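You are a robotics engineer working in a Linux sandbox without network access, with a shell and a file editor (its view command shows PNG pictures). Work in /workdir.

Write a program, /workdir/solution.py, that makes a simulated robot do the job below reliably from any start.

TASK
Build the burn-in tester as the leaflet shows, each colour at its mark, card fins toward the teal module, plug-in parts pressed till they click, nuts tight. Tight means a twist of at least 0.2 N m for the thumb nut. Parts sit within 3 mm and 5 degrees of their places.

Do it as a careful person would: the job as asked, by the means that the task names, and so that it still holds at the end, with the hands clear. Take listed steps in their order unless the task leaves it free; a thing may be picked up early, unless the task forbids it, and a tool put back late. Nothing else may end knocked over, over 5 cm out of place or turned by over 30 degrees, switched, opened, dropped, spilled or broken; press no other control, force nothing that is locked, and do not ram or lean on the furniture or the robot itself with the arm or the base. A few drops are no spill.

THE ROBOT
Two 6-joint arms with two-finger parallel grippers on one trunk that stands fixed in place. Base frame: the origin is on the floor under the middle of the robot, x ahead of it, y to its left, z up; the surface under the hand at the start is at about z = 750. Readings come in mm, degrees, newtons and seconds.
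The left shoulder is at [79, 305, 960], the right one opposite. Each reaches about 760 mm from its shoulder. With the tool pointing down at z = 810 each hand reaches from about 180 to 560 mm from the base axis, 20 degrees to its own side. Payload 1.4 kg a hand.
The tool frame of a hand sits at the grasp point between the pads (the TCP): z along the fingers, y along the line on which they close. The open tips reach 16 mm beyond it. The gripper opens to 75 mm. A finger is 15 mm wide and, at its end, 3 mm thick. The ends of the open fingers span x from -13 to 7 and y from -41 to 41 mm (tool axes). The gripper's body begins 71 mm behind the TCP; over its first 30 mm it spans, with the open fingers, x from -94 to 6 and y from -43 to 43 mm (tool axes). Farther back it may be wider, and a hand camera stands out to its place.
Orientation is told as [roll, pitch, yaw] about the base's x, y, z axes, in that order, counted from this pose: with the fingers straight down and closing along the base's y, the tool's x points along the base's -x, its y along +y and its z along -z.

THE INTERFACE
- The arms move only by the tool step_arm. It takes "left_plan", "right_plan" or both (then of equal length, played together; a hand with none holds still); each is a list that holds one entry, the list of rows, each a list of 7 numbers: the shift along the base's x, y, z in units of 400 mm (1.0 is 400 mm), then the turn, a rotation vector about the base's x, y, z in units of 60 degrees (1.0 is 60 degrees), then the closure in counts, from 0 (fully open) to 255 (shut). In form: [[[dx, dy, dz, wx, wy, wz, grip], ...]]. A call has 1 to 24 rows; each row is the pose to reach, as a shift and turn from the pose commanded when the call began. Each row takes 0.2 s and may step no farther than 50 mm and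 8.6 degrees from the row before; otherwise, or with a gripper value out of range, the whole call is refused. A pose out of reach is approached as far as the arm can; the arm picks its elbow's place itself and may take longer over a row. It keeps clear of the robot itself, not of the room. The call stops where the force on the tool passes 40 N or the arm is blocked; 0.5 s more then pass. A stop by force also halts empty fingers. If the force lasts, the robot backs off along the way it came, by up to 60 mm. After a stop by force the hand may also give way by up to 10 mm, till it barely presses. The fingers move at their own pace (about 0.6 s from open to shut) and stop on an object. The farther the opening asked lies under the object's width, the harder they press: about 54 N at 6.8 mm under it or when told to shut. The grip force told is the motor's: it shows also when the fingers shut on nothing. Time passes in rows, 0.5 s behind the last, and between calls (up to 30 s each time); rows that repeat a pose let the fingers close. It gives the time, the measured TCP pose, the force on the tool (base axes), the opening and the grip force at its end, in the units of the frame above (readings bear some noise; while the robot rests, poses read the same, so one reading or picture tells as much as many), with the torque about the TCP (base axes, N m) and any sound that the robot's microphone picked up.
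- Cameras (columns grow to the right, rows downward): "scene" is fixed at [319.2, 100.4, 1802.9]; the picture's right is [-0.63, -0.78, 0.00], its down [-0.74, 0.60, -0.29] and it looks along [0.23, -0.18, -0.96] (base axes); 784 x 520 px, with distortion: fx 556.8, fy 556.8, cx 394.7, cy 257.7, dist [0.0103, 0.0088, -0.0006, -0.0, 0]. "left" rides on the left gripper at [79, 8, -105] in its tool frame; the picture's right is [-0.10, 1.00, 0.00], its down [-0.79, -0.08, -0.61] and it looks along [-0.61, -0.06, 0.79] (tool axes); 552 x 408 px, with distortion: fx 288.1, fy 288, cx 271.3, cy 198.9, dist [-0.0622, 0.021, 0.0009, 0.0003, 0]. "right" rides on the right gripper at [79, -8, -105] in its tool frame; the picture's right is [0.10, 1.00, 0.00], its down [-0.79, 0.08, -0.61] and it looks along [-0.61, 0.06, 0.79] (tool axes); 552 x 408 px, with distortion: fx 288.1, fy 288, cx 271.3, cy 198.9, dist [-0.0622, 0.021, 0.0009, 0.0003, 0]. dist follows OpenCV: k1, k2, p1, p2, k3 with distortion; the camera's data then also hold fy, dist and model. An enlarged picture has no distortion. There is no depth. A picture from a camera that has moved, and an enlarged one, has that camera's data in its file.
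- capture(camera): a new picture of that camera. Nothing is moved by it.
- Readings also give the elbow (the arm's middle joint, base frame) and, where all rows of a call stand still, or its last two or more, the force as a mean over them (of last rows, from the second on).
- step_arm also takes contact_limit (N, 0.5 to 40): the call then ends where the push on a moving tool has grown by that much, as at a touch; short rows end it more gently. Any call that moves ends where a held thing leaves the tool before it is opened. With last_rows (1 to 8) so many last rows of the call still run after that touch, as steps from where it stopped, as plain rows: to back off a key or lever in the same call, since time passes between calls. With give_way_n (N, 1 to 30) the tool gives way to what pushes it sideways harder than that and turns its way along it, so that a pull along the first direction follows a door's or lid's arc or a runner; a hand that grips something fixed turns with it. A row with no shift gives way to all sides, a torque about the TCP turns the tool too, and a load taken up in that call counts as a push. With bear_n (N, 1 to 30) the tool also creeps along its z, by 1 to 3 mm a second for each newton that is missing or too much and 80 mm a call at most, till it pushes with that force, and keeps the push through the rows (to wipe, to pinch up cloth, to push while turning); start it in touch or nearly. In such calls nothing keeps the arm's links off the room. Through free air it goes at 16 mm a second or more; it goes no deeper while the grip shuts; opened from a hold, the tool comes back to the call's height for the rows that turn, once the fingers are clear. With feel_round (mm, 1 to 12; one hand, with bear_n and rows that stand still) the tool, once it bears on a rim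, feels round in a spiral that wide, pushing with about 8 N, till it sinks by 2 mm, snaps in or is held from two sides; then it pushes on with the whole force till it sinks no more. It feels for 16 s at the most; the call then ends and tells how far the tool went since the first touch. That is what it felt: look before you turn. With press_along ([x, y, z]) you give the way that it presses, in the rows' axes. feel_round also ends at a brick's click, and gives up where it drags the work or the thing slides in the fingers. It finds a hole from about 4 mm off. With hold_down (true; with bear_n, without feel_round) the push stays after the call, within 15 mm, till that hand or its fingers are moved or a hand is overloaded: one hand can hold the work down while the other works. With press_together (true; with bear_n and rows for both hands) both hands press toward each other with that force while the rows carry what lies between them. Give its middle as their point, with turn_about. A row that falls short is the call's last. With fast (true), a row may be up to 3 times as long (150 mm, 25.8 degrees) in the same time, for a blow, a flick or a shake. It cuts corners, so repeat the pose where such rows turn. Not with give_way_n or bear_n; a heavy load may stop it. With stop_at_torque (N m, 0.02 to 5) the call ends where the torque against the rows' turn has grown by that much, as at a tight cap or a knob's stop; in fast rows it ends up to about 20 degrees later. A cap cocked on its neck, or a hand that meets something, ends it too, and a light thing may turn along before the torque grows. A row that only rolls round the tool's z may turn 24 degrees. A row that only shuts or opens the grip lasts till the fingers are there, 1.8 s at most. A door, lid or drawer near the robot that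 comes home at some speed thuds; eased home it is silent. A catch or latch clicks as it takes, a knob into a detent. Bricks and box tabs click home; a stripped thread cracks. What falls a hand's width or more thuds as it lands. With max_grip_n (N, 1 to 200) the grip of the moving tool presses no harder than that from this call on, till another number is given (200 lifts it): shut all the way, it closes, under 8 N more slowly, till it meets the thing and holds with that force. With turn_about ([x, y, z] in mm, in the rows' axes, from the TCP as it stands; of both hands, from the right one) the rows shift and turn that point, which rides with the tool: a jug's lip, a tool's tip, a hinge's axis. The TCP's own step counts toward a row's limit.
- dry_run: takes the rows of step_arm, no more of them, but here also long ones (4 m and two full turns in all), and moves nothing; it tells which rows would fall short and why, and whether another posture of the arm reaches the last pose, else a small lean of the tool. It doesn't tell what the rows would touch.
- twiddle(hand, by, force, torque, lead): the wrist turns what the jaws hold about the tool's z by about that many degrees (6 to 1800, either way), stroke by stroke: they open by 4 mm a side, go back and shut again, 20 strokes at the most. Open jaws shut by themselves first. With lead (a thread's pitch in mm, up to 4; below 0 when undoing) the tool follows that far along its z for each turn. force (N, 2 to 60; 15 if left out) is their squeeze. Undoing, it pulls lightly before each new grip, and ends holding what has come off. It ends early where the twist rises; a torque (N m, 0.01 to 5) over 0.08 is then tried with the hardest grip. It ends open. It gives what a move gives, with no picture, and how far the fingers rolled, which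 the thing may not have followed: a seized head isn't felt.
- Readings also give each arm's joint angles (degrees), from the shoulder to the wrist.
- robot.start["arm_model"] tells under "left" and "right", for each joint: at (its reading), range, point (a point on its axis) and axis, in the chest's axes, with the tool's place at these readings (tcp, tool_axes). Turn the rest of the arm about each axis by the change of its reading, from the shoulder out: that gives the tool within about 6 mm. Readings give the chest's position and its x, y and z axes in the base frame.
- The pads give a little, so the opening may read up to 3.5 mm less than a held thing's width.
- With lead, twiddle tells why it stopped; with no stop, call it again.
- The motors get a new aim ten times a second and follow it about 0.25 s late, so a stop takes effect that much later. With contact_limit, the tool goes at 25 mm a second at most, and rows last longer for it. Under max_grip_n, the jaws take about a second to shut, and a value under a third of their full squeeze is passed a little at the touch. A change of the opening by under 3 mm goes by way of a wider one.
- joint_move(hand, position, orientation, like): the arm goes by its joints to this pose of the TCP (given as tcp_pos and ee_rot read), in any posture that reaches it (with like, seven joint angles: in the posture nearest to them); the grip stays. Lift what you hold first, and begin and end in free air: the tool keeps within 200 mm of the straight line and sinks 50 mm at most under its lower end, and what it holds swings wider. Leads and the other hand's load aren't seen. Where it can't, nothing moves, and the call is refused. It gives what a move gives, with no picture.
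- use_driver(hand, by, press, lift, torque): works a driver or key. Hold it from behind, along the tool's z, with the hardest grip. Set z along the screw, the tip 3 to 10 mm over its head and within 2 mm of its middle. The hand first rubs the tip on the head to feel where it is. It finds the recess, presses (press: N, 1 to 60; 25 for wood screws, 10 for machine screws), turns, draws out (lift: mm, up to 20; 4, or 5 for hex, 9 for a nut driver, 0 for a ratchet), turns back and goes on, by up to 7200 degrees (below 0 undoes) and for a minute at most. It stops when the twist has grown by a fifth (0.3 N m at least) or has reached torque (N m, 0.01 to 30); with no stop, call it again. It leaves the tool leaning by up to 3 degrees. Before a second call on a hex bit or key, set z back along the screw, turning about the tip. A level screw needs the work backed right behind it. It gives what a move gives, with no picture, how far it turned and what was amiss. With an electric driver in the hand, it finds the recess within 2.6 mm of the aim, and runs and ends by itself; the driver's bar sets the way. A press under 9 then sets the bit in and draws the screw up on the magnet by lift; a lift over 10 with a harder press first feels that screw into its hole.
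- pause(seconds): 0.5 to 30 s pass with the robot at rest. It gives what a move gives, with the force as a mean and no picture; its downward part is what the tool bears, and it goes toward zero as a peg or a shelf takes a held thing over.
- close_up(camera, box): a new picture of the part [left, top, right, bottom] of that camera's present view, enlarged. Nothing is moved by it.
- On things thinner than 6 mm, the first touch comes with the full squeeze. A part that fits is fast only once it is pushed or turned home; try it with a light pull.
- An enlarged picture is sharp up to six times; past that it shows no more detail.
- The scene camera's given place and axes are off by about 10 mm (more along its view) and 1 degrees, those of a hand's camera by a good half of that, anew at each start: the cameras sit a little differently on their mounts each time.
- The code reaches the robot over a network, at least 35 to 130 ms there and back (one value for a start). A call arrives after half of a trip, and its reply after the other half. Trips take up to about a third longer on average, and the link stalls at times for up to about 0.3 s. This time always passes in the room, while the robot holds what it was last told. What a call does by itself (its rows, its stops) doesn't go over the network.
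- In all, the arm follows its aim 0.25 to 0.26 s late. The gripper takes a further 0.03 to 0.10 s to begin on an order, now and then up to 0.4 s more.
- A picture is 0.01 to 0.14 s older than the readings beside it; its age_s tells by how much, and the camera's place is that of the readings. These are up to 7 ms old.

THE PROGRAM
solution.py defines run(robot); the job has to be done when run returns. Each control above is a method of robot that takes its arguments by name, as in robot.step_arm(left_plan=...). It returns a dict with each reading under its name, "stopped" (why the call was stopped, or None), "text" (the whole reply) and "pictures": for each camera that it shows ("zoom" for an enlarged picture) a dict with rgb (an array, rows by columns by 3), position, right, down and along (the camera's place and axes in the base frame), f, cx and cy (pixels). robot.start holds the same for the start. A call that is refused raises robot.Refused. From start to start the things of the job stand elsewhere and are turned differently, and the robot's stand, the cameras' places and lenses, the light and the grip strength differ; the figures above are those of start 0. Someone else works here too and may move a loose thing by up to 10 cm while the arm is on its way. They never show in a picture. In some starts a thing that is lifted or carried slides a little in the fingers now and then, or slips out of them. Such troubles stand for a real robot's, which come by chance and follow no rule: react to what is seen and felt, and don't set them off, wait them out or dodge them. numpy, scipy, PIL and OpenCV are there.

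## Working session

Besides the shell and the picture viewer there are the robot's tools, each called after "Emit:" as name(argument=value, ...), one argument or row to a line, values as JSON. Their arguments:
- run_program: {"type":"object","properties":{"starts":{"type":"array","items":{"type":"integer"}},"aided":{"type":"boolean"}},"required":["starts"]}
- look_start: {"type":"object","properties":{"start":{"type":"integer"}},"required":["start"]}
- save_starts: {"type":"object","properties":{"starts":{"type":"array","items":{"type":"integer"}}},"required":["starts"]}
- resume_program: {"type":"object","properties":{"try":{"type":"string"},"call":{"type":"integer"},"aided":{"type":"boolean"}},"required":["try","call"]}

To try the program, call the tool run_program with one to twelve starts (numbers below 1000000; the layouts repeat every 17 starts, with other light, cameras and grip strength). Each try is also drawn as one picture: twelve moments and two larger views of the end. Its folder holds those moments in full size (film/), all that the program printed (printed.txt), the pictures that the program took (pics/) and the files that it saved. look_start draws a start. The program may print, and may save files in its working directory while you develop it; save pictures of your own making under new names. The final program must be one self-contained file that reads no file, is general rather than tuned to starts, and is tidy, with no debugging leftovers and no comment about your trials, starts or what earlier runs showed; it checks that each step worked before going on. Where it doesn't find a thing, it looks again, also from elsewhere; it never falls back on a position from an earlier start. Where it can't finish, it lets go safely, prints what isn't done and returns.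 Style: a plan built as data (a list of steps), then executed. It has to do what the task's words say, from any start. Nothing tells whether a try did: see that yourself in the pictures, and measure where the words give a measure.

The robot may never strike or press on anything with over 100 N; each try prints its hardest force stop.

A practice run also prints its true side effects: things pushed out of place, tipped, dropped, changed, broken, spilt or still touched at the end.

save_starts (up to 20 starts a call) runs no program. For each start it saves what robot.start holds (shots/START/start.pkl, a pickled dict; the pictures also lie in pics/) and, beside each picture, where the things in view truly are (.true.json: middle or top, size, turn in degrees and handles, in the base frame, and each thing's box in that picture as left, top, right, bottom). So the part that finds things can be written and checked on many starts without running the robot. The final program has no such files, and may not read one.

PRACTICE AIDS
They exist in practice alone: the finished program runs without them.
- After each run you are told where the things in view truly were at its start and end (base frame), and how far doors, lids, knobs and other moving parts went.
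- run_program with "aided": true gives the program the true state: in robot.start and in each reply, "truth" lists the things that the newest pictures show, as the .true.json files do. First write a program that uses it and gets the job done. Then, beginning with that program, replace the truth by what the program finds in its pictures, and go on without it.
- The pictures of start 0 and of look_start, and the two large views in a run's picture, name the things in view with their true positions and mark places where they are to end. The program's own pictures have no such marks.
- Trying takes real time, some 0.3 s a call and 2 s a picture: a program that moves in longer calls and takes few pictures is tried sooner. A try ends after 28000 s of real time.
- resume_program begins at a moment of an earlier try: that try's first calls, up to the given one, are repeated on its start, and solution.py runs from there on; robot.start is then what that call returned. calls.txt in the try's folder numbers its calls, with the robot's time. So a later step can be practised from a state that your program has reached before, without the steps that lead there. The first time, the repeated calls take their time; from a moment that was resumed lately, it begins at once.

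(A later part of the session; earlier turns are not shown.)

```bash
cd /workdir; cat src/j_survey.py src/k_skills.py
```

```text
# ---------------------------------------------------------------- finding things on the table

BENCH = np.array([(200, -600), (850, 440)])
LOOKS = {'pcb': 'pcb', 'black': 'dark', 'card': 'dark', 'teal': 'teal', 'grey': 'grey', 'steel': 'grey',
         'blue': 'blue', 'brass': 'brass', **dict.fromkeys(('purple', 'red', 'orange', 'yellow', 'green'), 'gaudy')}


def colour_maps(view):
    """For each way that a thing can look, how much each pixel of the view looks that way."""
    hue, saturation, value = np.moveaxis(cv2.cvtColor(view.smooth / 255, cv2.COLOR_RGB2HSV), 2, 0)

    def ramp(values, zero, one):
        return np.clip((values - zero) / (one - zero), 0, 1)

    def near(wanted, width):
        return ramp(np.abs(wrap(hue - wanted)), 1.5 * width, width)

    wooden = (near(42, 18) > 0.5) & (saturation > 0.1) & (value > 0.35)
    tint, light = (np.median(channel[wooden]) if wooden.any() else 1.0 for channel in (saturation, value))
    vivid, bright, glare = ramp(saturation, 0.28, 0.45) * ramp(value, 0.1, 0.2), value / light, ramp(value, 0.9, 0.97)
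    maps = {'pcb': near(140, 22) * vivid, 'teal': near(180, 13) * vivid, 'blue': near(225, 14) * ramp(saturation, 0.4, 0.55),
            'gaudy': ramp(saturation - near(42, 18) * (tint - 0.1), 0.2, 0.35) * ramp(bright, 0.35, 0.55) * (1 - near(205, 30)),
            'dark': ramp(bright, 0.6, 0.45) * ramp(saturation * bright, 0.22, 0.14),
            'grey': np.maximum(near(215, 50), ramp(saturation, 0.12, 0.06) * (1 - glare))
            * ramp(saturation, 0.38, 0.28) * ramp(bright, 0.35, 0.5),
            'brass': near(42, 12) * ramp(saturation, tint + 0.1, tint + 0.2) * ramp(bright, 1.0, 0.85)}
    maps['wood'] = near(42, 18) * ramp(saturation + 0.05 * glare, 0.04, 0.1) * ramp(bright, 0.45, 0.65) * (1 - maps['brass'])
    return {name: m.astype(np.float32) for name, m in maps.items()}


def paint_over(view, bodies, corner, size):
    """Which paint (1 + its index) covers each pixel of a window of the view."""
    canvas, solids = np.zeros(size[::-1], np.uint8), []
    ring = np.array([(np.cos(a), np.sin(a), z) for a in np.arange(12) * np.pi / 6 for z in (-1, 1)])
    for shape, place in bodies:
        for lo, hi, axis, paint in zip(shape.lo, shape.hi, shape.axis, shape.paint):
            points = apply(place, (lo + hi) / 2 + (ring if axis == 2 else CUBE) * (hi - lo) / 2)
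            solids.append((points[:, 2].max(), paint, points))
    for _, paint, points in sorted(solids, key=lambda solid: solid[0]):
        outline = cv2.convexHull(np.rint(8 * (view.project(points) - corner)).astype(np.int32))
        cv2.fillConvexPoly(canvas, outline, int(paint) + 1, shift=3)
    return canvas


def match_colours(view, maps, bodies, place, slack):
    """Slides the bodies (given in the frame of place) by up to slack mm to where the colours suit them best."""
    placed = [(shape, place @ offset) for shape, offset in bodies]
    pixels = view.project(np.concatenate([apply(p, shape.corners) for shape, p in placed]))
    scale = view.f / norm(place[:3, 3] - view.pose[:3, 3])
    rim, slack = int(6 * scale) + 1, int(slack * scale) + 1
    corner = pixels.min(0).astype(int) - rim
    size = np.minimum(pixels.max(0).astype(int) + rim + 1 - corner, 2 * view.size)
    canvas = paint_over(view, placed, corner, size)
    halo = cv2.dilate(canvas, np.ones((2 * rim - 1,) * 2, np.uint8)) > 0
    halo &= canvas == 0
    weights = {'wood': 0.4 * halo / max(halo.sum(), 1)}
    for index in np.unique(canvas[canvas > 0]):
        look = LOOKS.get(PAINTS[index - 1])
        if look:
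            weights[look] = weights.get(look, 0) + (canvas == index)
    total = sum(np.sqrt(w.sum()) for look, w in weights.items() if look != 'wood') + 1e-6
    score = 0
    for look, weight in weights.items():
        if look != 'wood':
            weight = np.sqrt(weight.sum()) / total * (weight / weight.sum() - 0.5 * halo / max(halo.sum(), 1))
        window = cv2.warpAffine(maps[look], np.c_[np.eye(2), slack - corner], tuple(map(int, size + 2 * slack)))
        score = score + cv2.matchTemplate(window, weight.astype(np.float32), cv2.TM_CCORR)
    _, best, _, spot = cv2.minMaxLoc(score)
    middle = apply(placed[0][1], placed[0][0].middle)
    return best / 1.4, shifted(place, view.on_plane(view.project(middle) + spot - slack, middle[2])[0] - middle)


def seeds(view, image, width, height, count):
    """Places where a patch of that width stands out most in the image."""
    scale = view.f / norm(view.pose[:3, 3] - (550, -100, TABLE))
    blur, found = max(0.8, width * scale / 3), []
    image = cv2.GaussianBlur(image, (0, 0), blur) - 0.8 * cv2.blur(image, (int(9 * blur),) * 2)
    for _ in range(count):
        _, peak, _, spot = cv2.minMaxLoc(image)
        if peak > 0.04:
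            cv2.circle(image, spot, int(max(width, 25) * scale), 0, -1)
            found.append(view.on_plane(np.array(spot, float), TABLE + height)[0, :2])
    return found


def bench_maps(view):
    """The colour maps of a whole view, without what lies beyond the bench or is bulkier than the kit's things."""
    maps = colour_maps(view)
    area = np.zeros_like(view.blind)
    corners = view.project([(x, y, TABLE) for x in BENCH[:, 0] for y in BENCH[:, 1]])
    cv2.fillConvexPoly(area, cv2.convexHull(np.clip(corners, -9999, 9999).astype(np.int32)), 1)
    radius = 65 * view.f / norm(view.pose[:3, 3] - (550, -100, TABLE))
    foreign = cv2.blur(maps['wood'] + maps['pcb'], (int(radius / 2),) * 2) < 0.5
    cores = cv2.distanceTransform(foreign.astype(np.uint8), cv2.DIST_L2, 5) > radius
    bulky = cv2.distanceTransform(1 - cores.astype(np.uint8), cv2.DIST_L2, 5) < radius + 2
    return {look: image * (area & ~bulky & (view.blind == 0)) for look, image in maps.items()}


def erase(view, maps, bodies):
    """Takes things that are accounted for out of the maps."""
    covered = cv2.dilate(paint_over(view, bodies, (0, 0), view.size), np.ones((3, 3), np.uint8)) > 0
    for look, image in maps.items():
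        image[covered] = 0.7 * (look == 'wood')


def best_match(view, maps, bodies, places, slack):
    return max((match_colours(view, maps, bodies, place, slack) for place in places), key=itemgetter(0))


def locate(cell, thing, look, view, maps, spread=(2, 2, 1.5, 0.3, 0.3, 3)):
    """The pose of a thing, with what stands in it, at the likeliest spot that a close-up bears out; and that close-up."""
    bodies = [(thing.shape, np.eye(4))] + [(part.shape, part.slot) for part in cell.contents(thing)]
    shape, cue, before = joined(bodies), thing.cue, 0.0 if thing.pose is None else yaw_of(thing.pose)
    yaws = np.arange(-84, 90, 12) * (thing.kind != 'nut')
    spots = seeds(view, sum(maps[look] for look in cue.looks or [LOOKS.get(thing.paint, 'grey')]), cue.width, cue.height, 9)
    options = [best_match(view, maps, bodies, [flat(*spot, yaw) for yaw in set(yaws)], cue.slack) for spot in spots]
    if thing.pose is not None:
        score, place = match_colours(view, maps, bodies, thing.pose, 8)
        options.append((score + 0.08, place))
    best = 0.0, None
    for rough, place in sorted(options, key=itemgetter(0), reverse=True)[:3]:
        if rough < 0.3 or best[0] > rough + 0.55:
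            break
        close = look(apply(place, shape.middle + CUBE * ((shape.high - shape.low) / 2 + 25)))
        score, place = best_match(close, colour_maps(close), bodies, [turned(place, yaw / 3) for yaw in set(yaws)], 12)
        fit = search_shape([close], shape, place, scatter(spread), good=0.6, tries=5)
        log('  locate', thing.name, rough, score, fit.share, fit.count, between(flat(0, 0), fit.pose))
        keep('locate ' + thing.name, close, bodies=[(shape, fit.pose)])
        if score > 0.35 and fit.share > 0.3:
            best = max(best, (score + fit.share, (turned(fit.pose, 180 * round((before - yaw_of(fit.pose)) / 180)), close)), key=itemgetter(0))
    return best[1] or (None, None)


def best_order(paints, colours):
    """The order of the paints that suits the colours best; colours that are not numbers have no say."""
    def hue(colour):
        return np.divide(colour, np.sum(colour) + 1.0)

    misfit = {paint: np.nan_to_num([norm(hue(COLOURS[paint]) - hue(c)) for c in colours]) for paint in paints}
    return min(permutations(paints), key=lambda order: sum(misfit[paint][k] for k, paint in enumerate(order)))


def sort_contents(cell, holder, view):
    """Tells by their colours which part stands in which of a holder's slots."""
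    parts = cell.contents(holder)
    if len({part.paint for part in parts}) > 1:
        slots = [part.slot for part in parts]
        tops = np.array([apply(part.pose, Z * part.shape.high[2]) for part in parts])
        for slot, paint in zip(slots, best_order([part.paint for part in parts], view.colours(tops, []))):
            part = next(part for part in parts if part.paint == paint)
            parts.remove(part)
            part.slot = slot
        cell.put(holder, holder.pose)


def search(cell, look, things, known):
    """Looks for the things with one camera; gives those that it did not find."""
    view, missing = look(), []
    maps = bench_maps(view)
    keep('whole', view)
    erase(view, maps, [t.body for lead in known for t in (lead, *cell.contents(lead))])
    for thing in things:
        place, close = locate(cell, thing, look, view, maps)
        if place is None:
            missing.append(thing)
            continue
        level = flat(*place[:2, 3], yaw_of(place) * (thing.kind != 'nut'))
        if thing is not cell.chassis:
            cell.put(thing, level)
            sort_contents(cell, thing, close)
        elif norm(between(thing.pose, level) * (1, 1, 0, 0, 0, 2)) > 7:
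            cell.put(thing, level)
            cell.loosen_chassis(5, 1.5)
        erase(view, maps, [t.body for t in (thing, *cell.contents(thing))])
    return missing


def lookouts(cell):
    """Moves the arms to one pose after another from which a hand camera overlooks the bench."""
    for x, y, yaw in ((420, 300, 0), (420, 200, 35), (250, 300, 0), (250, 200, 50)):
        for arm, side in ((cell.arms['right'], -1), (cell.arms['left'], 1)):
            cell.park(arm)
            arm.travel(arm.eased(pose((x, side * y, TABLE + 260), aim(-side * yaw, 0))))
            yield arm


def survey(cell):
    """Finds all that is not in a hand or a holder, with the hand cameras where the scene camera fails."""
    cell.park()
    held = [arm.held for arm in cell.arms.values()]
    things = [thing for thing in cell.things if thing.holder is None and thing not in held]
    missing = search(cell, cell.overview, things, [])
    poses = lookouts(cell)
    while any(thing.pose is None or thing.grips or cell.contents(thing) for thing in missing):
        arm = next(poses, None)
        if arm is None:
            break
        missing = search(cell, arm.look, missing, [thing for thing in things if thing not in missing])
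    for thing in missing:
        if thing.pose is None:
            raise Trouble(f'the {thing.name} is nowhere to be seen')


def measure_bench(cell):
    """Notes the bench's front edge, and takes its right edge for a wall."""
    view = cell.overview()
    grid = np.moveaxis(np.mgrid[100:800:5, -800:300:5, TABLE:TABLE + 1], 0, -1)[:, :, 0]
    pixels = view.project(grid).astype(np.float32)
    wood = cv2.remap(colour_maps(view)['wood'] * (view.blind == 0), pixels[..., 0], pixels[..., 1], cv2.INTER_LINEAR) > 0.6
    cell.front, right = grid[np.argmax(wood.mean(1) > 0.15), np.argmax(wood.mean(0) > 0.3), :2]
    cell.walls = [(Shape([box('grey', (0, 1000), (-300, 0), (0, 500))], 100), flat(0, right - 5))]
    log('bench', cell.front, right)


def spot_chassis(cell):
    """The chassis' pose by the scene camera, as far as that camera's place is known."""
    cell.park()
    view = cell.overview()
    seen = locate(cell, cell.chassis, cell.overview, view, bench_maps(view), (6, 6, 12, 0.8, 0.8, 3))[0]
    if seen is None:
        raise Trouble('the chassis is nowhere to be seen')
    return seen


def find_chassis(cell):
    """Finds the chassis, and by it the errors of the arms and the cameras; reads its marks."""
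    seen = spot_chassis(cell)
    cell.put(cell.chassis, flat(*seen[:2, 3], yaw_of(seen)))
    cell.loosen_chassis(10, 1)
    colours = {kind: [] for kind in MARKS}
    for arm, side in ((cell.arms['right'], -1), (cell.arms['left'], 1)):
        cell.park(arm)
        sightings = 0
        for x, y, z, yaw, tilt in ((-190, 110, 140, -35, 5), (-130, 20, 130, 10, 25), (-70, 130, 150, -60, 25)):
            arm.travel(arm.eased(cell.chassis.pose @ pose((x, side * y, z), aim(side * yaw, tilt)), 15))
            if not sightings and not arm.find_fingers():
                continue
            view = arm.look()
            if cell.sight_chassis(arm, view):
                sightings += 1
                for kind, points in MARKS.items():
                    colours[kind].append(view.colours(apply(cell.chassis.pose, points), [cell.chassis.body]))
        if sightings < 2:
            raise Trouble(f'the {arm.side} hand camera does not make out the chassis')
    for kind, samples in colours.items():
        cell.marks[kind] = best_order(KIT_PAINTS[kind], np.ma.median(np.ma.masked_invalid(samples), axis=0).filled(np.nan))
    log('marks', cell.marks)
    cell.chassis.shape = chassis_shape(cell.marks)
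    again = spot_chassis(cell)
    if norm(between(seen, again)[:2]) > 6:
        raise Trouble('the chassis has moved')
    cell.scene.pose = cell.chassis.pose @ inv(again) @ cell.scene.pose
    log('chassis', between(flat(0, 0), cell.chassis.pose), between(cell.given_scene, cell.scene.pose))


# ---------------------------------------------------------------- taking and moving things

RESTING = (4, 4, 1.2, 0.4, 0.4, 3)


def inspect(cell, arm, thing):
    """Measures a resting thing with the hand camera; its holder and its neighbours there follow."""
    lean = 2.0 if thing.kind in ('card', 'fuse') else 0.0
    for margin, doubt in ((16, 1), (45, 3)):
        view = arm.look(thing.corners(margin))
        covariance = scatter(np.multiply(RESTING, (doubt, doubt, 1, 1, 1, doubt))) + scatter((0, 0, 0, lean, lean / 2, 0), thing.pose)
        fit = search_shape([view], thing.shape, thing.pose, covariance, cell.bodies(thing))
        log('inspect', thing.name, arm.side, fit.share, fit.count, between(thing.pose, fit.pose))
        keep('inspect ' + thing.name, view, arm, bodies=[(thing.shape, fit.pose)], guess=thing.pose, others=cell.bodies(thing))
        if fit.share > 0.45:
            place = upright(fit.pose, thing.grips[0].height)
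            if thing.holder:
                cell.put(thing.holder, shifted(thing.holder.pose, place[:3, 3] - thing.pose[:3, 3]))
            cell.put(thing, place)
            return
    raise Trouble(f'the {thing.name} is not where it was')


def approach(cell, thing, grasp):
    """Brings the hand before the thing and measures it from there."""
    arm = grasp.arm
    cell.park(arm)
    arm.opening = grasp.opening
    arm.travel(thing.pose @ grasp.pose @ pose(-Z * STANDOFF))
    before = thing.pose
    inspect(cell, arm, thing)
    if norm(between(before, thing.pose) * (1, 1, 0, 0, 0, 1)) > 12:
        raise Trouble(f'the {thing.name} has moved')


def take_hold(cell, thing, grasp):
    arm = grasp.arm
    approach(cell, thing, grasp)
    goal = thing.pose @ grasp.pose
    for back in (30, 20):
        arm.move(goal @ pose(-Z * (back + 10)), goal @ pose(-Z * back), stride=12)
    arm.move(goal, stride=7, free=not grasp.cant)
    log(' at', between(goal, arm.pose), arm.force)
    if norm(between(goal, arm.pose)[:3] * (1, 1, not grasp.cant)) > 1.5:
        arm.settle(goal, 8 * goal[:3, 2], 1.5, 2)
    arm.grip(0, max_grip_n=200)
    if 1 < arm.gap - grasp.width < 5:  # the fingertips have met the holder
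        log(' too low', between(goal, arm.pose), arm.gap)
        arm.grip(grasp.opening)
        arm.settle(shifted(goal, Z * 2), -Z * 5, 1.5, 2)
        arm.grip(0)
    log(' gripped', between(goal, arm.pose), arm.gap)
    if not arm.grips(grasp.width):
        raise Trouble(f'the fingers missed the {thing.name}')


def withdraw(arm, opening):
    """Opens the fingers and draws the hand back along them."""
    arm.grip(min(OPEN, opening))
    arm.move(arm.pose @ pose(-Z * 20), arm.eased(arm.pose @ pose(-Z * STANDOFF), 5), stride=14)


def pick(cell, part, grasp):
    """Takes the part and lifts it clear."""
    arm = grasp.arm
    take_hold(cell, part, grasp)
    slide = (apply(inv(arm.pose) @ part.pose @ grasp.pose, PAD) - PAD) * (1, 0, 1)
    arm.held, arm.grasp = part, grasp
    arm.in_hand = arm.gripped = shifted(inv(grasp.pose), slide)
    part.pose, part.holder = None, None
    lifted = shifted(arm.pose, Z * 28)
    arm.move(lifted, stride=7, free=False)
    if grasp.cant:  # such a grip is less sure, so the part is brought nearer before it goes higher
        arm.move(shifted(lifted, 70 * arm.inward(lifted)), stride=20)
    log(' lifted', arm.gap)
    check_held(arm)


def check_held(arm):
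    if not arm.grips(arm.grasp.width):
        raise Trouble(f'the {arm.held.name} slipped out of the fingers')


def measure_held(cell, arm, view):
    """Finds how the part lies in the hand: as it was gripped, or else as it has slid."""
    part, pads = arm.held, arm.pose @ pose(PAD)
    guess = arm.pose @ arm.gripped
    fit = search_shape([view], part.shape, guess, scatter((1.5, 0.3, 1.5, 0.6, 0.6, 0.6), guess, pads), cell.bodies(), 0.8, 4)
    log(' in hand', fit.share, fit.count, between(arm.gripped, inv(arm.pose) @ fit.pose))
    if fit.share < 0.85:
        slid = search_shape([view], part.shape, guess, scatter((4, 0.3, 4, 0.6, 6, 0.6), guess, pads), cell.bodies(), 0.85, 8)
        log('  loose', slid.share, slid.count, between(arm.gripped, inv(arm.pose) @ slid.pose))
        if slid.share > max(0.5, fit.share + 0.15):
            fit, arm.gripped = slid, inv(arm.pose) @ slid.pose
    if fit.share > 0.45:
        arm.in_hand = inv(arm.pose) @ fit.pose


def let_go(arm, spare):
    """Releases the part where it is."""
    part, part.pose = arm.held, arm.pose @ arm.in_hand
    arm.held = None
    withdraw(arm, arm.grasp.width + spare)


def set_down(cell, arm, place):
    """Puts the part in the hand on the table."""
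    part, grasp = arm.held, arm.grasp
    goal = place @ grasp.level
    arm.travel(shifted(goal, Z * 25))
    check_held(arm)
    arm.move(shifted(goal, Z * 8), shifted(goal, Z * 1), stride=5, free=False, force=-2 * Z)
    log(' set down', between(goal, arm.pose), arm.force, arm.gap)
    arm.relax()
    let_go(arm, grasp.opening - grasp.width)
    middle = apply(part.pose, Z * part.grips[0].height)
    part.pose = flat(*middle[:2], yaw_of(part.pose) * (part.kind != 'nut'))


def drag(cell, nut, grasp):
    """Slips one finger under the rim of a nut that is too far off to be gripped, pinches it and draws it nearer."""
    arm = grasp.arm
    approach(cell, nut, grasp)
    goal, inward = nut.pose @ grasp.pose, arm.inward(nut.pose)
    back = goal[:3, 2] * (-1, -1, 0) / norm(goal[:2, 2])
    arm.move(shifted(goal, 26 * back + 14 * Z), stride=10)
    arm.settle(shifted(goal, 12 * back + 6 * Z), -8 * back - 4 * Z, 2)
    log(' over', between(goal, arm.pose))
    arm.move(shifted(goal, 10 * back), stride=3, free=False, force=-1.5 * Z)
    log(' touch', between(goal, arm.pose), arm.force)
    for beyond in (3, 5.5, 8, 10.5):
        play({arm: arm.commands([shifted(goal, -beyond * back)], 2, bearing=-1.5 * Z)})
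        log(' under', between(goal, arm.pose), arm.force)
        if between(goal, arm.pose)[:3] @ back < -0.5:
            break
    arm.grip(0, max_grip_n=20)
    log(' pinched', between(goal, arm.pose), arm.force, arm.gap)
    if arm.gap < grasp.width - 3.5:
        raise Trouble('the fingers missed the nut')
    end = shifted(goal, DRAG * inward)
    arm.move(shifted(goal, 8 * Z), shifted(end, 8 * Z), shifted(end, 3 * Z), stride=5, free=False)
    log(' drawn', between(end, arm.pose), arm.force, arm.gap)
    arm.grip(grasp.opening + 4)
    arm.move(shifted(end, 12 * back + 2 * Z), stride=3, free=False)
    withdraw(arm, grasp.opening + 4)
    cell.put(nut, shifted(nut.pose, DRAG * inward))


def make_room(cell):
    """Slides the fuse strip aside, by no more than it takes, where it narrows the chassis' way too much."""
    strip = cell.of_kind('fuse strip')[0]
    start, least = strip.pose, find_lane(cell)[0]
    outward = Y * np.sign(start[1, 3] - cell.chassis.pose[1, 3])
    options = []
    for shift in range(10, 36, 5) if least < 6 else ():
        cell.put(strip, shifted(start, shift * outward))
        options.append((min(find_lane(cell)[0], 10) - shift / 100, shift))
    cell.put(strip, start)
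    room, shift = max(options, default=(least, 0))
    log('lane', least, room, shift)
    stations = [Station(start), Station(shifted(start, shift * outward))]
    grasp = room > least + 2 and best_grasp(grasps_of(strip, cell.arms.values()), stations, cell.obstacles(strip, *cell.contents(strip)))[1]
    if grasp:
        take_hold(cell, strip, grasp)
        before = grasp.arm.pose
        grasp.arm.move(shifted(before, shift * outward), stride=5, free=False)
        grasp.arm.relax()
        cell.put(strip, grasp.arm.pose @ inv(before) @ strip.pose)
        withdraw(grasp.arm, grasp.opening)


def haul(cell):
    """Takes the chassis by both posts and draws it along the lane."""
    chassis, holds = cell.chassis, {}
    for arm, (x, y) in zip((cell.arms['left'], cell.arms['right']), POSTS):
        tool = arm.eased(chassis.pose @ pose((x, y, 68), aim(-10 * np.sign(y), 30)), 12)
        holds[arm], arm.opening = inv(chassis.pose) @ tool, 40
        if norm(holds[arm][:2, 3] - (x, y)) > 1:
            raise Trouble('the chassis is out of reach')
        arm.travel(tool @ pose(-Z * 45))
    if not all([cell.sight_chassis(arm, arm.look()) for arm in holds]):
        raise Trouble('the chassis is not where it was')

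    def lead(way, **options):
        return move_together({arm: [place @ hold for place in way] for arm, hold in holds.items()}, **options)

    def hands_off():
        return np.mean([between(chassis.pose @ hold, arm.pose)[:3] for arm, hold in holds.items()], axis=0) * (1, 1, 0)

    way = find_lane(cell)[1]
    lead([chassis.pose], stride=15)
    for arm in holds:
        arm.opening = 0
    lead([chassis.pose], free=False)
    log('gaps', [arm.gap for arm in holds], hands_off())
    if not all(arm.grips(11) for arm in holds):
        raise Trouble('the fingers missed the posts')
    cell.loosen_chassis(6, 2)
    cell.put(chassis, way[-1])
    if lead(way, free=False):
        log('lag', hands_off(), [arm.force for arm in holds])
        lead(steps(way[-1], shifted(way[-1], -hands_off()), 3), free=False)
    play({arm: steps(arm.command, arm.strained(arm.reading, np.zeros(3)), 3) for arm in holds})
    cell.put(chassis, shifted(chassis.pose, hands_off()))
    for arm in holds:
        arm.opening = 40
    play({arm: [arm.command] for arm in holds})
    move_together({arm: [arm.pose @ pose(-Z * 45)] for arm in holds})
    if not all([cell.sight_chassis(arm, arm.look()) for arm in holds]):
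        raise Trouble('the chassis did not follow')
    log('chassis', between(flat(0, 0), chassis.pose))


def draw_near(cell):
    """Brings the chassis to where both hands can work on it upright."""
    if cell.chassis.pose[0, 3] > WORK_X + 10:
        make_room(cell)
        haul(cell)
        survey(cell)
    if cell.chassis.pose[0, 3] > WORK_X + 10:
        raise Trouble('the chassis is still too far off')


def fetch(cell, kind, paint, seat):
    """Gets a part for the seat into a hand that can fit it, by way of a nearer place if need be."""
    parts = [part for part in cell.of_kind(kind) if part.holder is not cell.chassis and paint in (None, part.paint)]
    arms = turning_arms(cell, seat) if kind == 'nut' else list(cell.arms.values())
    for _ in range(4):
        goal = Station(cell.chassis.pose @ seat, parts[0].entry + 25, 7, PRESSES[-1] * (kind not in ('bar', 'nut')))
        cost, grasp, part = min(((*best_grasp(grasps_of(part, arms), [Station(part.pose), goal], cell.obstacles(part)), part)
                                 for part in parts), key=itemgetter(0))
        if grasp:
            log('== ', part.name, grasp.arm.side, grasp.width, grasp.tilt, cost)
            pick(cell, part, grasp)
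            return grasp.arm
        if kind in ('card', 'fuse'):
            break
        parts.sort(key=lambda part: min(norm(part.pose[:2, 3] - arm.chain.base) for arm in cell.arms.values()))
        grasp, place = plan_staging(cell, parts[0], arms, goal)
        if grasp:
            log('== stage', parts[0].name, grasp.arm.side, grasp.tilt, grasp.cant, between(flat(0, 0), place))
            pick(cell, parts[0], grasp)
            set_down(cell, grasp.arm, place)
            continue
        grasp = kind == 'nut' and plan_dragging(cell, parts[0])
        if not grasp:
            break
        log('== drag', parts[0].name, grasp.arm.side, grasp.cant)
        drag(cell, parts[0], grasp)
    raise Trouble(f'no hand can bring a {kind} to its seat')
```

```bash
cd /workdir; cat src/l_fit.py src/m_run.py; cat dev/lib.py dev/feas.py
```

```text
# ---------------------------------------------------------------- fitting parts

STROKE = 96  # the wrist turns a nut from this far on one side of its middle to as far on the other
LEAD = 0.66  # how far a nut comes down in one stroke
TIGHT = 0.4  # N m, with room for the friction in the reading


def offset_from(cell, arm, seat):
    """The twist from its seat to the part in the hand, in the chassis' axes."""
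    return between(seat, inv(cell.chassis.pose) @ arm.pose @ arm.in_hand)


def over_seat(cell, arm, seat, height):
    """The tool's pose with the part in the hand so high over its seat."""
    return shifted(cell.chassis.pose @ seat @ inv(arm.in_hand), Z * height)


def view_held(cell, arm, seat, zoom):
    """One picture that shows how the part lies in the hand and where its seat is."""
    check_held(arm)
    part, guess = arm.held, arm.pose @ arm.in_hand
    view = arm.look(np.r_[apply(guess, part.shape.corners), apply(cell.chassis.pose @ seat, CUBE * (45, 45, 5))], zoom)
    measure_held(cell, arm, view)
    found = cell.sight_chassis(arm, view)
    keep('held ' + part.name, view, arm, bodies=[(part.shape, arm.pose @ arm.in_hand), cell.chassis.body], guess=guess, others=cell.bodies(cell.chassis))
    return found


def carry_over(cell, arm, seat):
    """Brings the part in the hand over its seat, with a look from afar first."""
    entry = arm.held.entry
    over = arm.raised(over_seat(cell, arm, seat, entry))
    arm.travel(arm.raised(shifted(over, -80 * over[:3, 2] * (1, 1, 0))))
    if not view_held(cell, arm, seat, 1.2):
        raise Trouble('the chassis is not where it was')
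    arm.move(arm.raised(over_seat(cell, arm, seat, entry)), over_seat(cell, arm, seat, entry + 25), stride=25)


def likeliest(arm, missed):
    """Where a seat most likely is, given the offsets at which the part caught on its rim."""
    grid = np.mgrid[-4.8:4.9:0.4, -4.8:4.9:0.4, 0:1].reshape(3, -1).T
    depth = (arm.pose @ arm.camera)[:3, 2] * (1, 1, 0)
    chance = np.exp(-((grid ** 2).sum(1) - 0.55 * (grid @ depth / norm(depth)) ** 2) / 2.4)
    for miss in missed:
        chance *= 1 - 0.92 * np.exp(-(((grid - miss) ** 2).sum(1) / 1.1) ** 2)
    return grid[chance.argmax()]


def seek(cell, arm, seat, enter):
    """Tries the likeliest places round the seat in turn, till enter tells that the part has gone in."""
    carry_over(cell, arm, seat)
    entry, missed = arm.held.entry, []
    while len(missed) < 12:
        arm.move(over_seat(cell, arm, seat, entry + 16), over_seat(cell, arm, seat, entry + 11), stride=10)
        view_held(cell, arm, seat, 2.2)
        wanted = likeliest(arm, missed)
        arm.settle(shifted(over_seat(cell, arm, seat, entry + 3), wanted), -Z * 6, 0.7)
        check_held(arm)
        aside = offset_from(cell, arm, seat)[:3] * (1, 1, 0)
        log(' settled', wanted, offset_from(cell, arm, seat))
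        if enter(cell, arm, shifted(seat, aside)):
            log(' hops', len(missed))
            return
        missed.append(aside)
        arm.move(shifted(arm.pose, Z * (entry + 8 - offset_from(cell, arm, seat)[2])), stride=6, free=False)
    raise Trouble(f'the {arm.held.name} does not go in')


def lower(cell, arm, seat):
    """Lowers the part into its guides; false if it catches on their rim."""
    entry = arm.held.entry
    if entry > 10:
        arm.move(over_seat(cell, arm, seat, entry - 5), stride=3, free=False, force=-3 * Z)
        log(' in', offset_from(cell, arm, seat), arm.force)
        if offset_from(cell, arm, seat)[2] > entry - 4.5:
            return False
    arm.move(over_seat(cell, arm, seat, 0), stride=3, free=False)
    log(' down', offset_from(cell, arm, seat), arm.force, arm.clicks)
    return True


def plug_in(cell, arm, seat):
    """Lowers the part and presses it harder and harder; true once it clicks."""
    clicks = arm.clicks
    if not lower(cell, arm, seat):
        return False
    start = arm.pose
    for force in PRESSES:
        if arm.clicks > clicks or not arm.push(-Z * force, start):
            break
        log(' press', offset_from(cell, arm, seat), arm.force, arm.clicks - clicks)
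    arm.relax()
    cell.loosen_chassis(1.0, 0.3)
    return arm.clicks > clicks


def lay_on(cell, arm, seat):
    """Lowers the bar over the studs; true once it lies on the posts."""
    if not lower(cell, arm, seat):
        return False
    arm.push(-Z * 4)
    arm.relax()
    log(' laid', offset_from(cell, arm, seat))
    return offset_from(cell, arm, seat)[2] < 4


def stroke(cell, arm, seat, height, count=10):
    """The tool's poses through one stroke that turns a nut on its stud clockwise."""
    stud = cell.chassis.pose @ seat
    outward = stud[:2, 3] - arm.chain.base
    middle = np.degrees(np.arctan2(outward[1], outward[0]))
    nut = shifted(stud, Z * height)[:3, 3]
    hold = arm.in_hand[:3, 3] if arm.held else inv(Grasp(arm, KINDS['nut'].grips[0], 0, 0).pose)[:3, 3]
    return [pose(nut, aim(middle + yaw, 0)) @ pose(-hold) for yaw in np.linspace(STROKE, -STROKE, count + 1)]


def turning_arms(cell, seat):
    """The arms that can turn a nut on this stud, or else the one that comes nearest to it."""
    rooms = {arm: min(map(arm.room, stroke(cell, arm, seat, 15)[1:-1])) for arm in cell.arms.values()}
    return [arm for arm, room in rooms.items() if room >= min(25, max(rooms.values()))]


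def start_thread(cell, arm, seat):
    """Turns the nut on the stud's end under a light push; true if it then withstands a pull."""
    entry = arm.held.entry
    path = stroke(cell, arm, seat, entry - 1, 24)
    arm.move(path[0], stride=3, free=False, force=-2 * Z)
    log(' on', offset_from(cell, arm, seat))
    arm.roll(path[1:], 0, 7, -3 * Z)
    arm.relax()
    low = offset_from(cell, arm, seat)[2]
    arm.push(4 * Z)
    rise = offset_from(cell, arm, seat)[2] - low
    log(' turned', low, rise, arm.gap)
    arm.relax()
    check_held(arm)
    if rise < 4 and low < entry - 1:
        return True
    arm.move(shifted(arm.pose, Z * 12), stride=6, free=False)
    arm.roll(stroke(cell, arm, seat, entry + 12)[::-1], 0, 12)
    return False


def check_fitted(cell, arm, part):
    """Looks at the chassis and a part on it; gives how far the part is from its seat, or None if it is not seen."""
    view = arm.look(part.corners(30), 2.2)
    cell.sight_chassis(arm, view)
    fit = search_shape([view], part.shape, part.pose, scatter((0.5, 0.5, 2, 2, 2, 1)), cell.bodies(part))
    log(' SEATED', part.name, fit.share, between(part.pose, fit.pose))
    keep('seated ' + part.name, view, arm, bodies=[(part.shape, fit.pose), cell.chassis.body], guess=part.pose, others=cell.bodies(cell.chassis, part))
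    return between(part.pose, fit.pose) if fit.share > 0.35 else None


def fit_part(cell, kind, index):
    """Puts a part of the kind, and of the colour of the mark there, into its seat."""
    seat = pose(SEATS[kind][index])
    if kind == 'card' and cell.marks['module'][0] == 'teal':
        seat = turned(seat, 180)
    arm = next((arm for arm in cell.arms.values() if arm.held), None)
    arm = arm or fetch(cell, kind, cell.marks[kind][index] if kind in cell.marks else None, seat)
    part, goal = arm.held, seat
    if kind == 'nut':
        goal = turned(seat, yaw_of(inv(cell.chassis.pose) @ stroke(cell, arm, seat, 0)[0] @ arm.in_hand))
    seek(cell, arm, goal, {'bar': lay_on, 'nut': start_thread}.get(kind, plug_in))
    let_go(arm, 11 if kind in ('bar', 'nut') else 7)
    part.holder, part.slot = cell.chassis, seat
    cell.put(cell.chassis, cell.chassis.pose)
    if kind != 'nut':
        check_fitted(cell, arm, part)
    report(cell, part)


def twist_home(arm):
    """Turns the gripped nut on in small steps with the hardest grip; true once it withstands the full twist."""
    arm.grip(0, max_grip_n=200)
    for _ in range(12):
        log('  twist', yaw_of(arm.pose @ pose(turn=DOWN)), arm.torque, arm.force, arm.gap)
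        if arm.torque[2] >= TIGHT or arm.room(arm.pose) < 16:
            break
        arm.twist(max(-0.4, arm.torque[2] - TIGHT - 0.06))
    tight = arm.torque[2] >= TIGHT
    arm.twist(arm.torque[2])
    log('  eased', yaw_of(arm.pose @ pose(turn=DOWN)), arm.torque, arm.force, arm.gap, say(arm))
    return tight


def tighten(cell, index):
    """Runs a nut that has caught its thread down, stroke by stroke, and tightens it."""
    seat = pose(SEATS['nut'][index])
    nut = min(cell.contents(cell.chassis), key=lambda part: norm(part.slot - seat))
    arm = min(turning_arms(cell, seat), key=lambda arm: norm(between(arm.pose, nut.pose)[:3]))
    cell.park(arm)
    arm.opening = 35
    above = stroke(cell, arm, seat, 45)
    if norm(between(arm.pose, above[-1])[:3]) > 30:
        arm.travel(above[0])
    arm.move(*arm.sweep(arm.pose, above[0]))
    if not cell.sight_chassis(arm, arm.look()):
        raise Trouble('the chassis is not where it was')
    arm.move(stroke(cell, arm, seat, 20)[0], stride=12)
    arm.settle(stroke(cell, arm, seat, 1)[0], -Z * 8, 1.2)
    for count in range(16):
        path = stroke(cell, arm, seat, 0.5)
        free = arm.roll(path[1:], 0, 20, max_grip_n=14, stop_at_torque=0.2)
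        log(' stroke', count, between(path[-1], arm.pose), arm.gap, arm.stopped)
        if not arm.grips(24.5):
            raise Trouble('the fingers missed the nut')
        if not free and twist_home(arm):
            break
        done = np.argmin([norm(between(tool, arm.pose)) for tool in path])
        arm.roll(path[max(done - 1, 0)::-1], 35, 20)
    else:
        raise Trouble('the nut does not get tight')
    withdraw(arm, 40)
    cell.loosen_chassis(2, 1)
    check_fitted(cell, arm, nut)


# ---------------------------------------------------------------- the plan

ATTEMPTS = 5
Step = namedtuple('Step', 'title action arguments needs_survey', defaults=((), True))


def make_plan():
    plan = [Step('find the chassis and read its marks', find_chassis, (), False),
            Step('find the edges of the bench', measure_bench, (), False),
            Step('find the parts', survey, (), False),
            Step('draw the chassis within reach', draw_near)]
    for kind, seats in SEATS.items():
        for index in reversed(range(len(seats))):
            name = f'{kind} {index + 1} of {len(seats)}'
            plan.append(Step('fit ' + name, fit_part, (kind, index)))
            if kind == 'nut':
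                plan.append(Step('tighten ' + name, tighten, (index,)))
    return plan + [Step('take the hands away', Cell.park, (), False)]


def clear_hands(cell):
    """Takes both hands off the work; a part that is still gripped stays in its hand."""
    for arm in cell.arms.values():
        arm.relax()
        if arm.held and not arm.grips(arm.grasp.width):
            arm.held = None
        if arm.held:
            arm.move(shifted(arm.pose, Z * 30), stride=7, free=False)
        elif norm(between(arm.pose, PARKED[arm.side])[:3]) > 50:
            withdraw(arm, arm.opening or arm.gap + 10)


def carry_out(cell, step):
    """Does a step, and after trouble looks round and tries it again; true if it got done."""
    for attempt in range(ATTEMPTS):
        try:
            if attempt:
                clear_hands(cell)
                if step.needs_survey:
                    survey(cell)
            step.action(cell, *step.arguments)
            return True
        except (Trouble, cell.robot.Refused) as trouble:
            print(f'{step.title}: {trouble}')
            log('TROUBLE', step.title, trouble)
    return False


def give_up(cell):
    """Lays down what a hand still holds and takes the hands away."""
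    try:
        clear_hands(cell)
        for arm in cell.arms.values():
            if arm.held:
                places = (place for places in free_spots(cell, arm.held, arm.chain.base + (320, 0)) for place in places)
                place = next((place for place in places if arm.room(place @ arm.grasp.level) > 20), None)
                if place is not None:
                    set_down(cell, arm, place)
        cell.park()
    except (Trouble, cell.robot.Refused) as trouble:
        print(f'while taking the hands away: {trouble}')


def run(robot):
    cell, plan = Cell(robot), make_plan()
    for number, step in enumerate(plan):
        if not carry_out(cell, step):
            give_up(cell)
            print('Not done: ' + '; '.join(step.title for step in plan[number:]))
            return
    print('The tester is built.')
import os,glob,sys,pickle,time
for _f in sorted(glob.glob('/workdir/src/*.py')): exec(compile(open(_f).read(),_f,'exec'))
exec(open('/workdir/dev/devlog.py').read())
np.set_printoptions(precision=2,suppress=True,linewidth=200)
from mont import mont
def load(s,run='006'): return pickle.load(open(f'/workdir/runs/{run}_start{s}/log.pkl','rb'))['log']
def draw(view,bodies,scale=1,gamma=.7,im=None,flip=False,crop=None):
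    im=cv2.resize((255*(view.rgb/255.)**gamma).astype(np.uint8)[...,::-1],None,fx=scale,fy=scale,interpolation=cv2.INTER_CUBIC)
    for k,(s,p) in enumerate(bodies):
        e=Edges(view,s,p,[b for j,b in enumerate(bodies) if j!=k],limit=9000)
        if not e.count: continue
        px,n=e.locate(p)
        for q,nn,pa in zip(px,n,e.painted):
            t=nn[::-1]*(1,-1);c=(q+.5)*scale-.5
            cv2.line(im,tuple(((c-t*1.2)*16).astype(int)),tuple(((c+t*1.2)*16).astype(int)),(0,0,255) if pa else (255,255,0),1,cv2.LINE_AA,4)
    if crop is not None: im=im[int(crop[1]*scale):int(crop[3]*scale),int(crop[0]*scale):int(crop[2]*scale)]
    return cv2.rotate(im,cv2.ROTATE_180) if flip else im
def tune(make,par,data,free=None,iters=3,fixed=(),spread=(20,20,20,4,4,4),reach=3,pw=.3):
    """data: list of [view,pose,others]; bundle-adjusts shape parameters"""
    par=dict(par);names=[k for k in (free or par) if k not in fixed]
    for it in range(iters):
        S=make(par);alts=[]
        for k in names:
            q=dict(par);q[k]+=1e-3;alts.append(make(q))
        H=np.eye(len(names)+1)*pw;g=np.zeros(len(names)+1);rs=[]
        for d in data:
            v,p=d[0],d[1];oth=d[2] if len(d)>2 else ()
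            sp=d[3] if len(d)>3 else spread
            f=fit_shape([v],S,p,sp,oth,reaches=(3,2,2));p=d[1]=f.pose
            e=Edges(v,S,p,oth,limit=9000)
            if e.count<8: continue
            e.learn_colours(p);px,n,off,w=e.measure(p,reach);Jp=e.slopes(p,n)
            eye=apply(inv(p),v.pose[:3,3]);base=S.outline(eye)[0];cols=[]
            for a in alts:
                o=a.outline(eye)[0]
                cols.append((((o-base)[e.index]@p[:3,:3].T)*Jp[:,:3]).sum(1)/1e-3 if len(o)==len(base) else np.zeros(e.count))
            Jq=np.array(cols+[np.sign(e.step.sum(1))*0]).T
            w=w/(1+(off/1.)**2);rs.append(np.sqrt((w*off**2).sum()/w.sum()))
            A=Jp.T@(Jp*w[:,None])+np.diag(1/np.maximum(sp,1e-3)**2);B=Jq.T@(Jp*w[:,None])
            H+=Jq.T@(Jq*w[:,None])-B@np.linalg.solve(A,B.T);g+=Jq.T@(w*off)-B@np.linalg.solve(A,Jp.T@(w*off))
        x=np.linalg.solve(H,g)
        for k,dx in zip(names,x): par[k]+=float(np.clip(dx*1.3,-.8,.8))
    print('rms',np.round(rs,2));print({k:round(v,2) for k,v in par.items()})
    return par
def tool_of(r,h): return pose(r[h+'_tcp_pos'],Rotation.from_euler('xyz',r[h+'_ee_rot'],degrees=True).as_matrix()@DOWN)
KEPT=[]
def keep(tag,view,arm=None,**kw):
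    os.makedirs('kept',exist_ok=True)
    KEPT.append(dict(tag=tag,rgb=view.rgb,f=view.f,centre=view.centre,pose=view.pose.copy(),blind=view.blind,tool=arm and arm.pose,side=arm and arm.side,gap=arm and arm.gap,**kw));pickle.dump(KEPT[-1],open('kept/%03d.pkl'%(len(KEPT)-1),'wb'));KEPT[-1]=None;return view
def dump(**kw): pickle.dump(dict(log=KEPT,**kw),open('log.pkl','wb'))
def unkeep(d):
    p=d['pose'];v=View(dict(rgb=d['rgb'],f=d['f'],cx=d['centre'][0],cy=d['centre'][1],position=p[:3,3],right=p[:3,0],down=p[:3,1],along=p[:3,2]));v.blind=d['blind'];v.d=d;v.tag=d['tag'];return v
def views_of(run,pre=''): return [unkeep(d) for d in (pickle.load(open(f,'rb')) for f in sorted(glob.glob(f'/workdir/runs/{run}/kept/*.pkl'))) if d['tag'].startswith(pre)]
def pic(v,g=.7): return (255*(v.rgb/255.)**g).astype(np.uint8)[::-1,::-1,::-1]
def quiet(): _LOG[0]=open('log.txt','w')
def truth_things(r):
    out=[]
    for t in r['truth']:
        n=t['name'];c=t['centre'];p=flat(c[0],c[1],t['yaw']+90,t['foot_top_z'][0]);w=n.split()[0]
        s={'retaining':bar_shape,'fan':fan_shape,'plug-in':relay_shape,'network':lambda:module_shape('teal'),'power':lambda:module_shape('grey')}.get(w)
        s=s() if s else card_shape(w) if 'card' in n else fuse_shape(w) if 'fuse' in n else None
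        if s: out.append(Thing(n,s,p))
    return out
def tune2(make,par,data,fixed=(),reaches=(10,8,6,5,4,3,3,2),pw=.15,cap=1.5):
    """data: [view,pose,others,spread,anchor]; priors stay anchored"""
    par=dict(par);names=[k for k in par if k not in fixed]
    for reach in reaches:
        S=make(par);alts=[make({**par,k:par[k]+1e-3}) for k in names]
        H=np.eye(len(names))*pw;g=np.zeros(len(names));rs=[];back=[]
        for d in data:
            v,p,oth,sp,anchor=d;e=Edges(v,S,p,oth,limit=9000)
            if e.count<8: continue
            if reach<5: e.learn_colours(p)
            px,n,off,w=e.measure(p,reach);Jp=e.slopes(p,n)
            eye=apply(inv(p),v.pose[:3,3]);base=S.outline(eye)[0];cols=[]
            for a in alts:
                o=a.outline(eye)[0]
                cols.append((((o-base)[e.index]@p[:3,:3].T)*Jp[:,:3]).sum(1)/1e-3 if len(o)==len(base) else np.zeros(e.count))
            Jq=np.array(cols).T;w=w/(1+(off/(reach/2.5))**2);rs.append(np.sqrt((w*off**2).sum()/w.sum()));w=w/(1+w.sum()/100)
            P=np.diag(1/np.maximum(sp,1e-3)**2);A=Jp.T@(Jp*w[:,None])+P;B=Jq.T@(Jp*w[:,None]);b=Jp.T@(w*off)-P@between(anchor,p)
            H+=Jq.T@(Jq*w[:,None])-B@np.linalg.solve(A,B.T);g+=Jq.T@(w*off)-B@np.linalg.solve(A,b);back.append((d,A,B,b))
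        x=np.clip(np.linalg.solve(H,g),-cap,cap)
        for k,dx in zip(names,x): par[k]+=float(dx)
        for d,A,B,b in back: d[1]=nudged(d[1],np.linalg.solve(A,b-B.T@x))
    print('rms',np.round(rs,2));print({k:round(v,2) for k,v in par.items()})
    return par
from lib import *
LAY=pickle.load(open('/workdir/dev/layouts.pkl','rb'))
def world(s):
    st=pickle.load(open(f'/workdir/shots/{s}/start.pkl','rb'))
    class R: start=st
    c=Cell(R);L=LAY[s];c.chassis.pose=L['chassis'];c.scene.pose=L['camera']
    name={'retaining bar':'bar','fan cartridge':'fan','plug-in relay':'relay','power module':'grey module','network module':'teal module'}
    for t in L['things']:
        n=name.get(t['name']) or t['name'].split()[0]+' '+t['name'].split()[-1]
        q=[p for p in c.things if p.name==n and p.pose is None]
        if q: q[0].pose=flat(*t['centre'][:2],t['yaw']+90,t['foot_top_z'][0])
    for p,n in zip(c.of_kind('nut'),L['nuts']): p.pose=flat(*n[:2])
    K=lambda k:[p for p in c.of_kind(k) if p.pose is not None]
    def mid(ps): return flat(*np.mean([p.pose[:2,3] for p in ps],0),yaw_of(ps[0].pose))
    H=c.things[1:5];P=[mid(K('card')),mid(K('fan')),mid([p for p in K('fuse') if p.paint=='purple'])@pose((0,18,0)),mid(K('bar'))]
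    for p in c.of_kind('card'): p.slot=pose((0,64-32*('green','orange','red','white','yellow').index(p.paint),4))
    for p,k in zip(c.of_kind('fuse'),(1,0,2,4,3)): p.slot=pose((0,72-36*k,4))
    for h,p in zip(H,P): c.put(h,p)
    c.front=260 if s==0 else 213;c.walls=[(Shape([box('grey',(0,1000),(-300,0),(0,500))],100),flat(0,-535 if s==0 else -585))]
    return c
def simulate(s):
    c=world(s);out=[];t=time.time();room,way=find_lane(c);out.append('lane %d -> y%d'%(room,way[-1][1,3]));c.put(c.chassis,way[-1]);A=list(c.arms.values())
    f=lambda g:'%s%d/%d%s'%(g.arm.side[0],g.width,g.tilt,'c%d'%g.cant if g.cant else '')
    for kind,seats in SEATS.items():
      for i in reversed(range(len(seats))):
        seat=pose(seats[i]);parts=[p for p in c.of_kind(kind) if p.holder is not c.chassis and(kind not in c.marks or p.paint==c.marks[kind][i])];arms=turning_arms(c,seat) if kind=='nut' else A;o=kind[:2]+':'
        for _ in range(4):
            goal=Station(c.chassis.pose@seat,parts[0].entry+25,7,21*(kind not in('bar','nut')))
            cost,g,p=min(((*best_grasp(grasps_of(p,arms),[Station(p.pose),goal],c.obstacles(p)),p) for p in parts),key=itemgetter(0))
            if g: o+=f(g);break
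            parts.sort(key=lambda part:min(norm(part.pose[:2,3]-arm.chain.base) for arm in A));p=parts[0]
            g,place=plan_staging(c,p,arms,goal)
            if g: o+='['+f(g)+']';p.pose=flat(*place[:2,3],yaw_of(place)*(kind!='nut'));p.holder=None;continue
            g=plan_dragging(c,p)
            if not g: o+='FAIL';break
            o+='{'+f(g)+'}';d=np.r_[g.arm.chain.base-p.pose[:2,3],0];p.pose=shifted(p.pose,55*d/norm(d))
        p.holder,p.slot=c.chassis,seat;c.put(c.chassis,c.chassis.pose)
        if kind not in('card','fuse') or '[' in o or 'F' in o or '{' in o: out.append(o)
    print(s,' '.join(out),'%.0fs'%(time.time()-t),flush=True)
if __name__=='__main__':
    for s in map(int,sys.argv[1:]): simulate(s)
```

```bash
cd /workdir; cat dev/t3.py; cat dev/devlog.py; grep -n "left the tool\|thud" runs/0*/trace.txt | cut -c1-330
```

```text
from h import *
run=sys.argv[1];side=sys.argv[2];lo,hi=map(int,sys.argv[3:5]);c=pickle.load(open(f'/workdir/runs/{run}/ck_{sys.argv[5]}.pkl','rb'));a=c.arms[side];cmd=a.command;print('bias',a.bias,'off',a.errors[6:12],a.adrift)
for l in open(f'/workdir/runs/{run}/trace.txt'):
    n=int(l.split()[0])
    if n<=c.robot or side+'_plan' not in l: continue
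    d=np.array(eval(re.search(side+r"_plan': '\d+ rows to (\[.*?\])",l)[1]));p,r=map(eval,re.search(r't[\d.]+ (\[.*?\]) (\[.*?\])',l).groups())
    cmd=nudged(cmd,d[:6]);rd=pose(p,Rotation.from_euler('xyz',r,degrees=True).as_matrix()@DOWN)
    qa,ra=a.chain.inverse(cmd);qb,rb=a.chain.inverse(rd)
    if lo<=n<=hi: print(n,re.search(r'\d+ rows',l)[0],'room %.1f %.1f elbow %.1f'%(ra,rb,qa[2]),'dq',(qb-qa).round(1),between(cmd,rd).round(1))
    if 'stopped' in l: cmd=rd
import time as _time
_T0=_time.time()
def _fmt(a):
    if isinstance(a,np.ndarray): return '['+' '.join('%.1f'%v for v in a.ravel())+']'
    if isinstance(a,(float,np.floating)): return '%.2f'%a
    return str(a)
_LOG=[None]
def log(*a):
    s='%4.0f '%(_time.time()-_T0)+' '.join(map(_fmt,a))
    if _LOG[0] is None: print(s)
    else: _LOG[0].write(s+'\n');_LOG[0].flush()
def say(a):
    import re
    return ' | '.join(l for l in a.text.split('\n') if not re.match(r'(left_|right_|chest|time|truth|left joints|right joints|stops so far)',l) and 'centre' not in l)[:400]
def report(c,p):
    T=[t for t in getattr(c.robot,'truth',None) or [] if norm(np.array(t['centre'])-apply(p.pose,p.shape.middle))<22]
    log(' RESULT',[{k:v for k,v in t.items() if k not in('box','size')} for t in T if p.kind in t['name']],apply(p.pose,p.shape.middle))
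runs/020_start0/trace.txt:68:585 step_arm {'right_plan': '11 rows to [6.0, -1.8, 0.6, -6.4, -7.1, 167.0, 255.0]', 'fast': True, 'max_grip_n': 10} -> t854.7 [441.3, -113.9, 861.3] [1.2, -6.8, 22.8] F[6.2, 2.6, -0.2] T[0.1, -0.04, 0.05] g12.0/0.1 stopped in row 8 (right hand): the held thing left the tool; the commanded pose is no
runs/021_start0/trace.txt:546:546 step_arm {'right_plan': '24 rows to [-122.6, -6.3, 105.1, 29.6, 10.3, -72.4, 255.0]'} -> t742.0 [673.2, -340.5, 893.2] [-29.3, -5.2, 86.5] F[1.2, 0.7, 0.8] T[0.04, 0.03, -0.02] g0.0/38.0 stopped in row 7 (right hand): the held thing left the tool; the commanded pose is now the measured one
runs/029_start18/trace.txt:242:242 step_arm {'left_plan': '16 rows to [-131.2, -331.5, 90.9, -4.7, -3.9, -2.8, 255.0]'} -> t359.7 [440.9, -52.2, 933.2] [-6.7, -29.4, 5.4] F[-0.6, 0.6, -0.6] T[-0.01, -0.03, 0.03] g0.0/35.0 heard: thud | stopped in row 16 (left hand): the held thing left the tool; the commanded pose is now the mea
runs/029_start19/trace.txt:639:639 step_arm {'right_plan': '11 rows to [0.0, -2.7, 1.6, 0.3, -4.8, 167.1, 255.0]', 'fast': True, 'max_grip_n': 14, 'stop_at_torque': 0.2} -> t1001.9 [415.9, -91.6, 856.4] [1.2, -5.6, 47.4] F[7.6, 4.5, 0.7] T[0.02, 0.03, -0.05] g5.5/0.1 stopped in row 7 (right hand): the held thing left the tool; t
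runs/029_start19/trace.txt:665:665 step_arm {'right_plan': '11 rows to [1.0, 0.3, 5.8, 1.0, -4.8, 167.6, 255.0]', 'fast': True, 'max_grip_n': 14, 'stop_at_torque': 0.2} -> t1040.2 [421.1, -105.3, 857.5] [2.3, -3.9, 1.9] F[1.6, 1.1, 0.0] T[-0.09, -0.08, -0.07] g6.8/0.0 stopped in row 8 (right hand): the held thing left the tool; 
```

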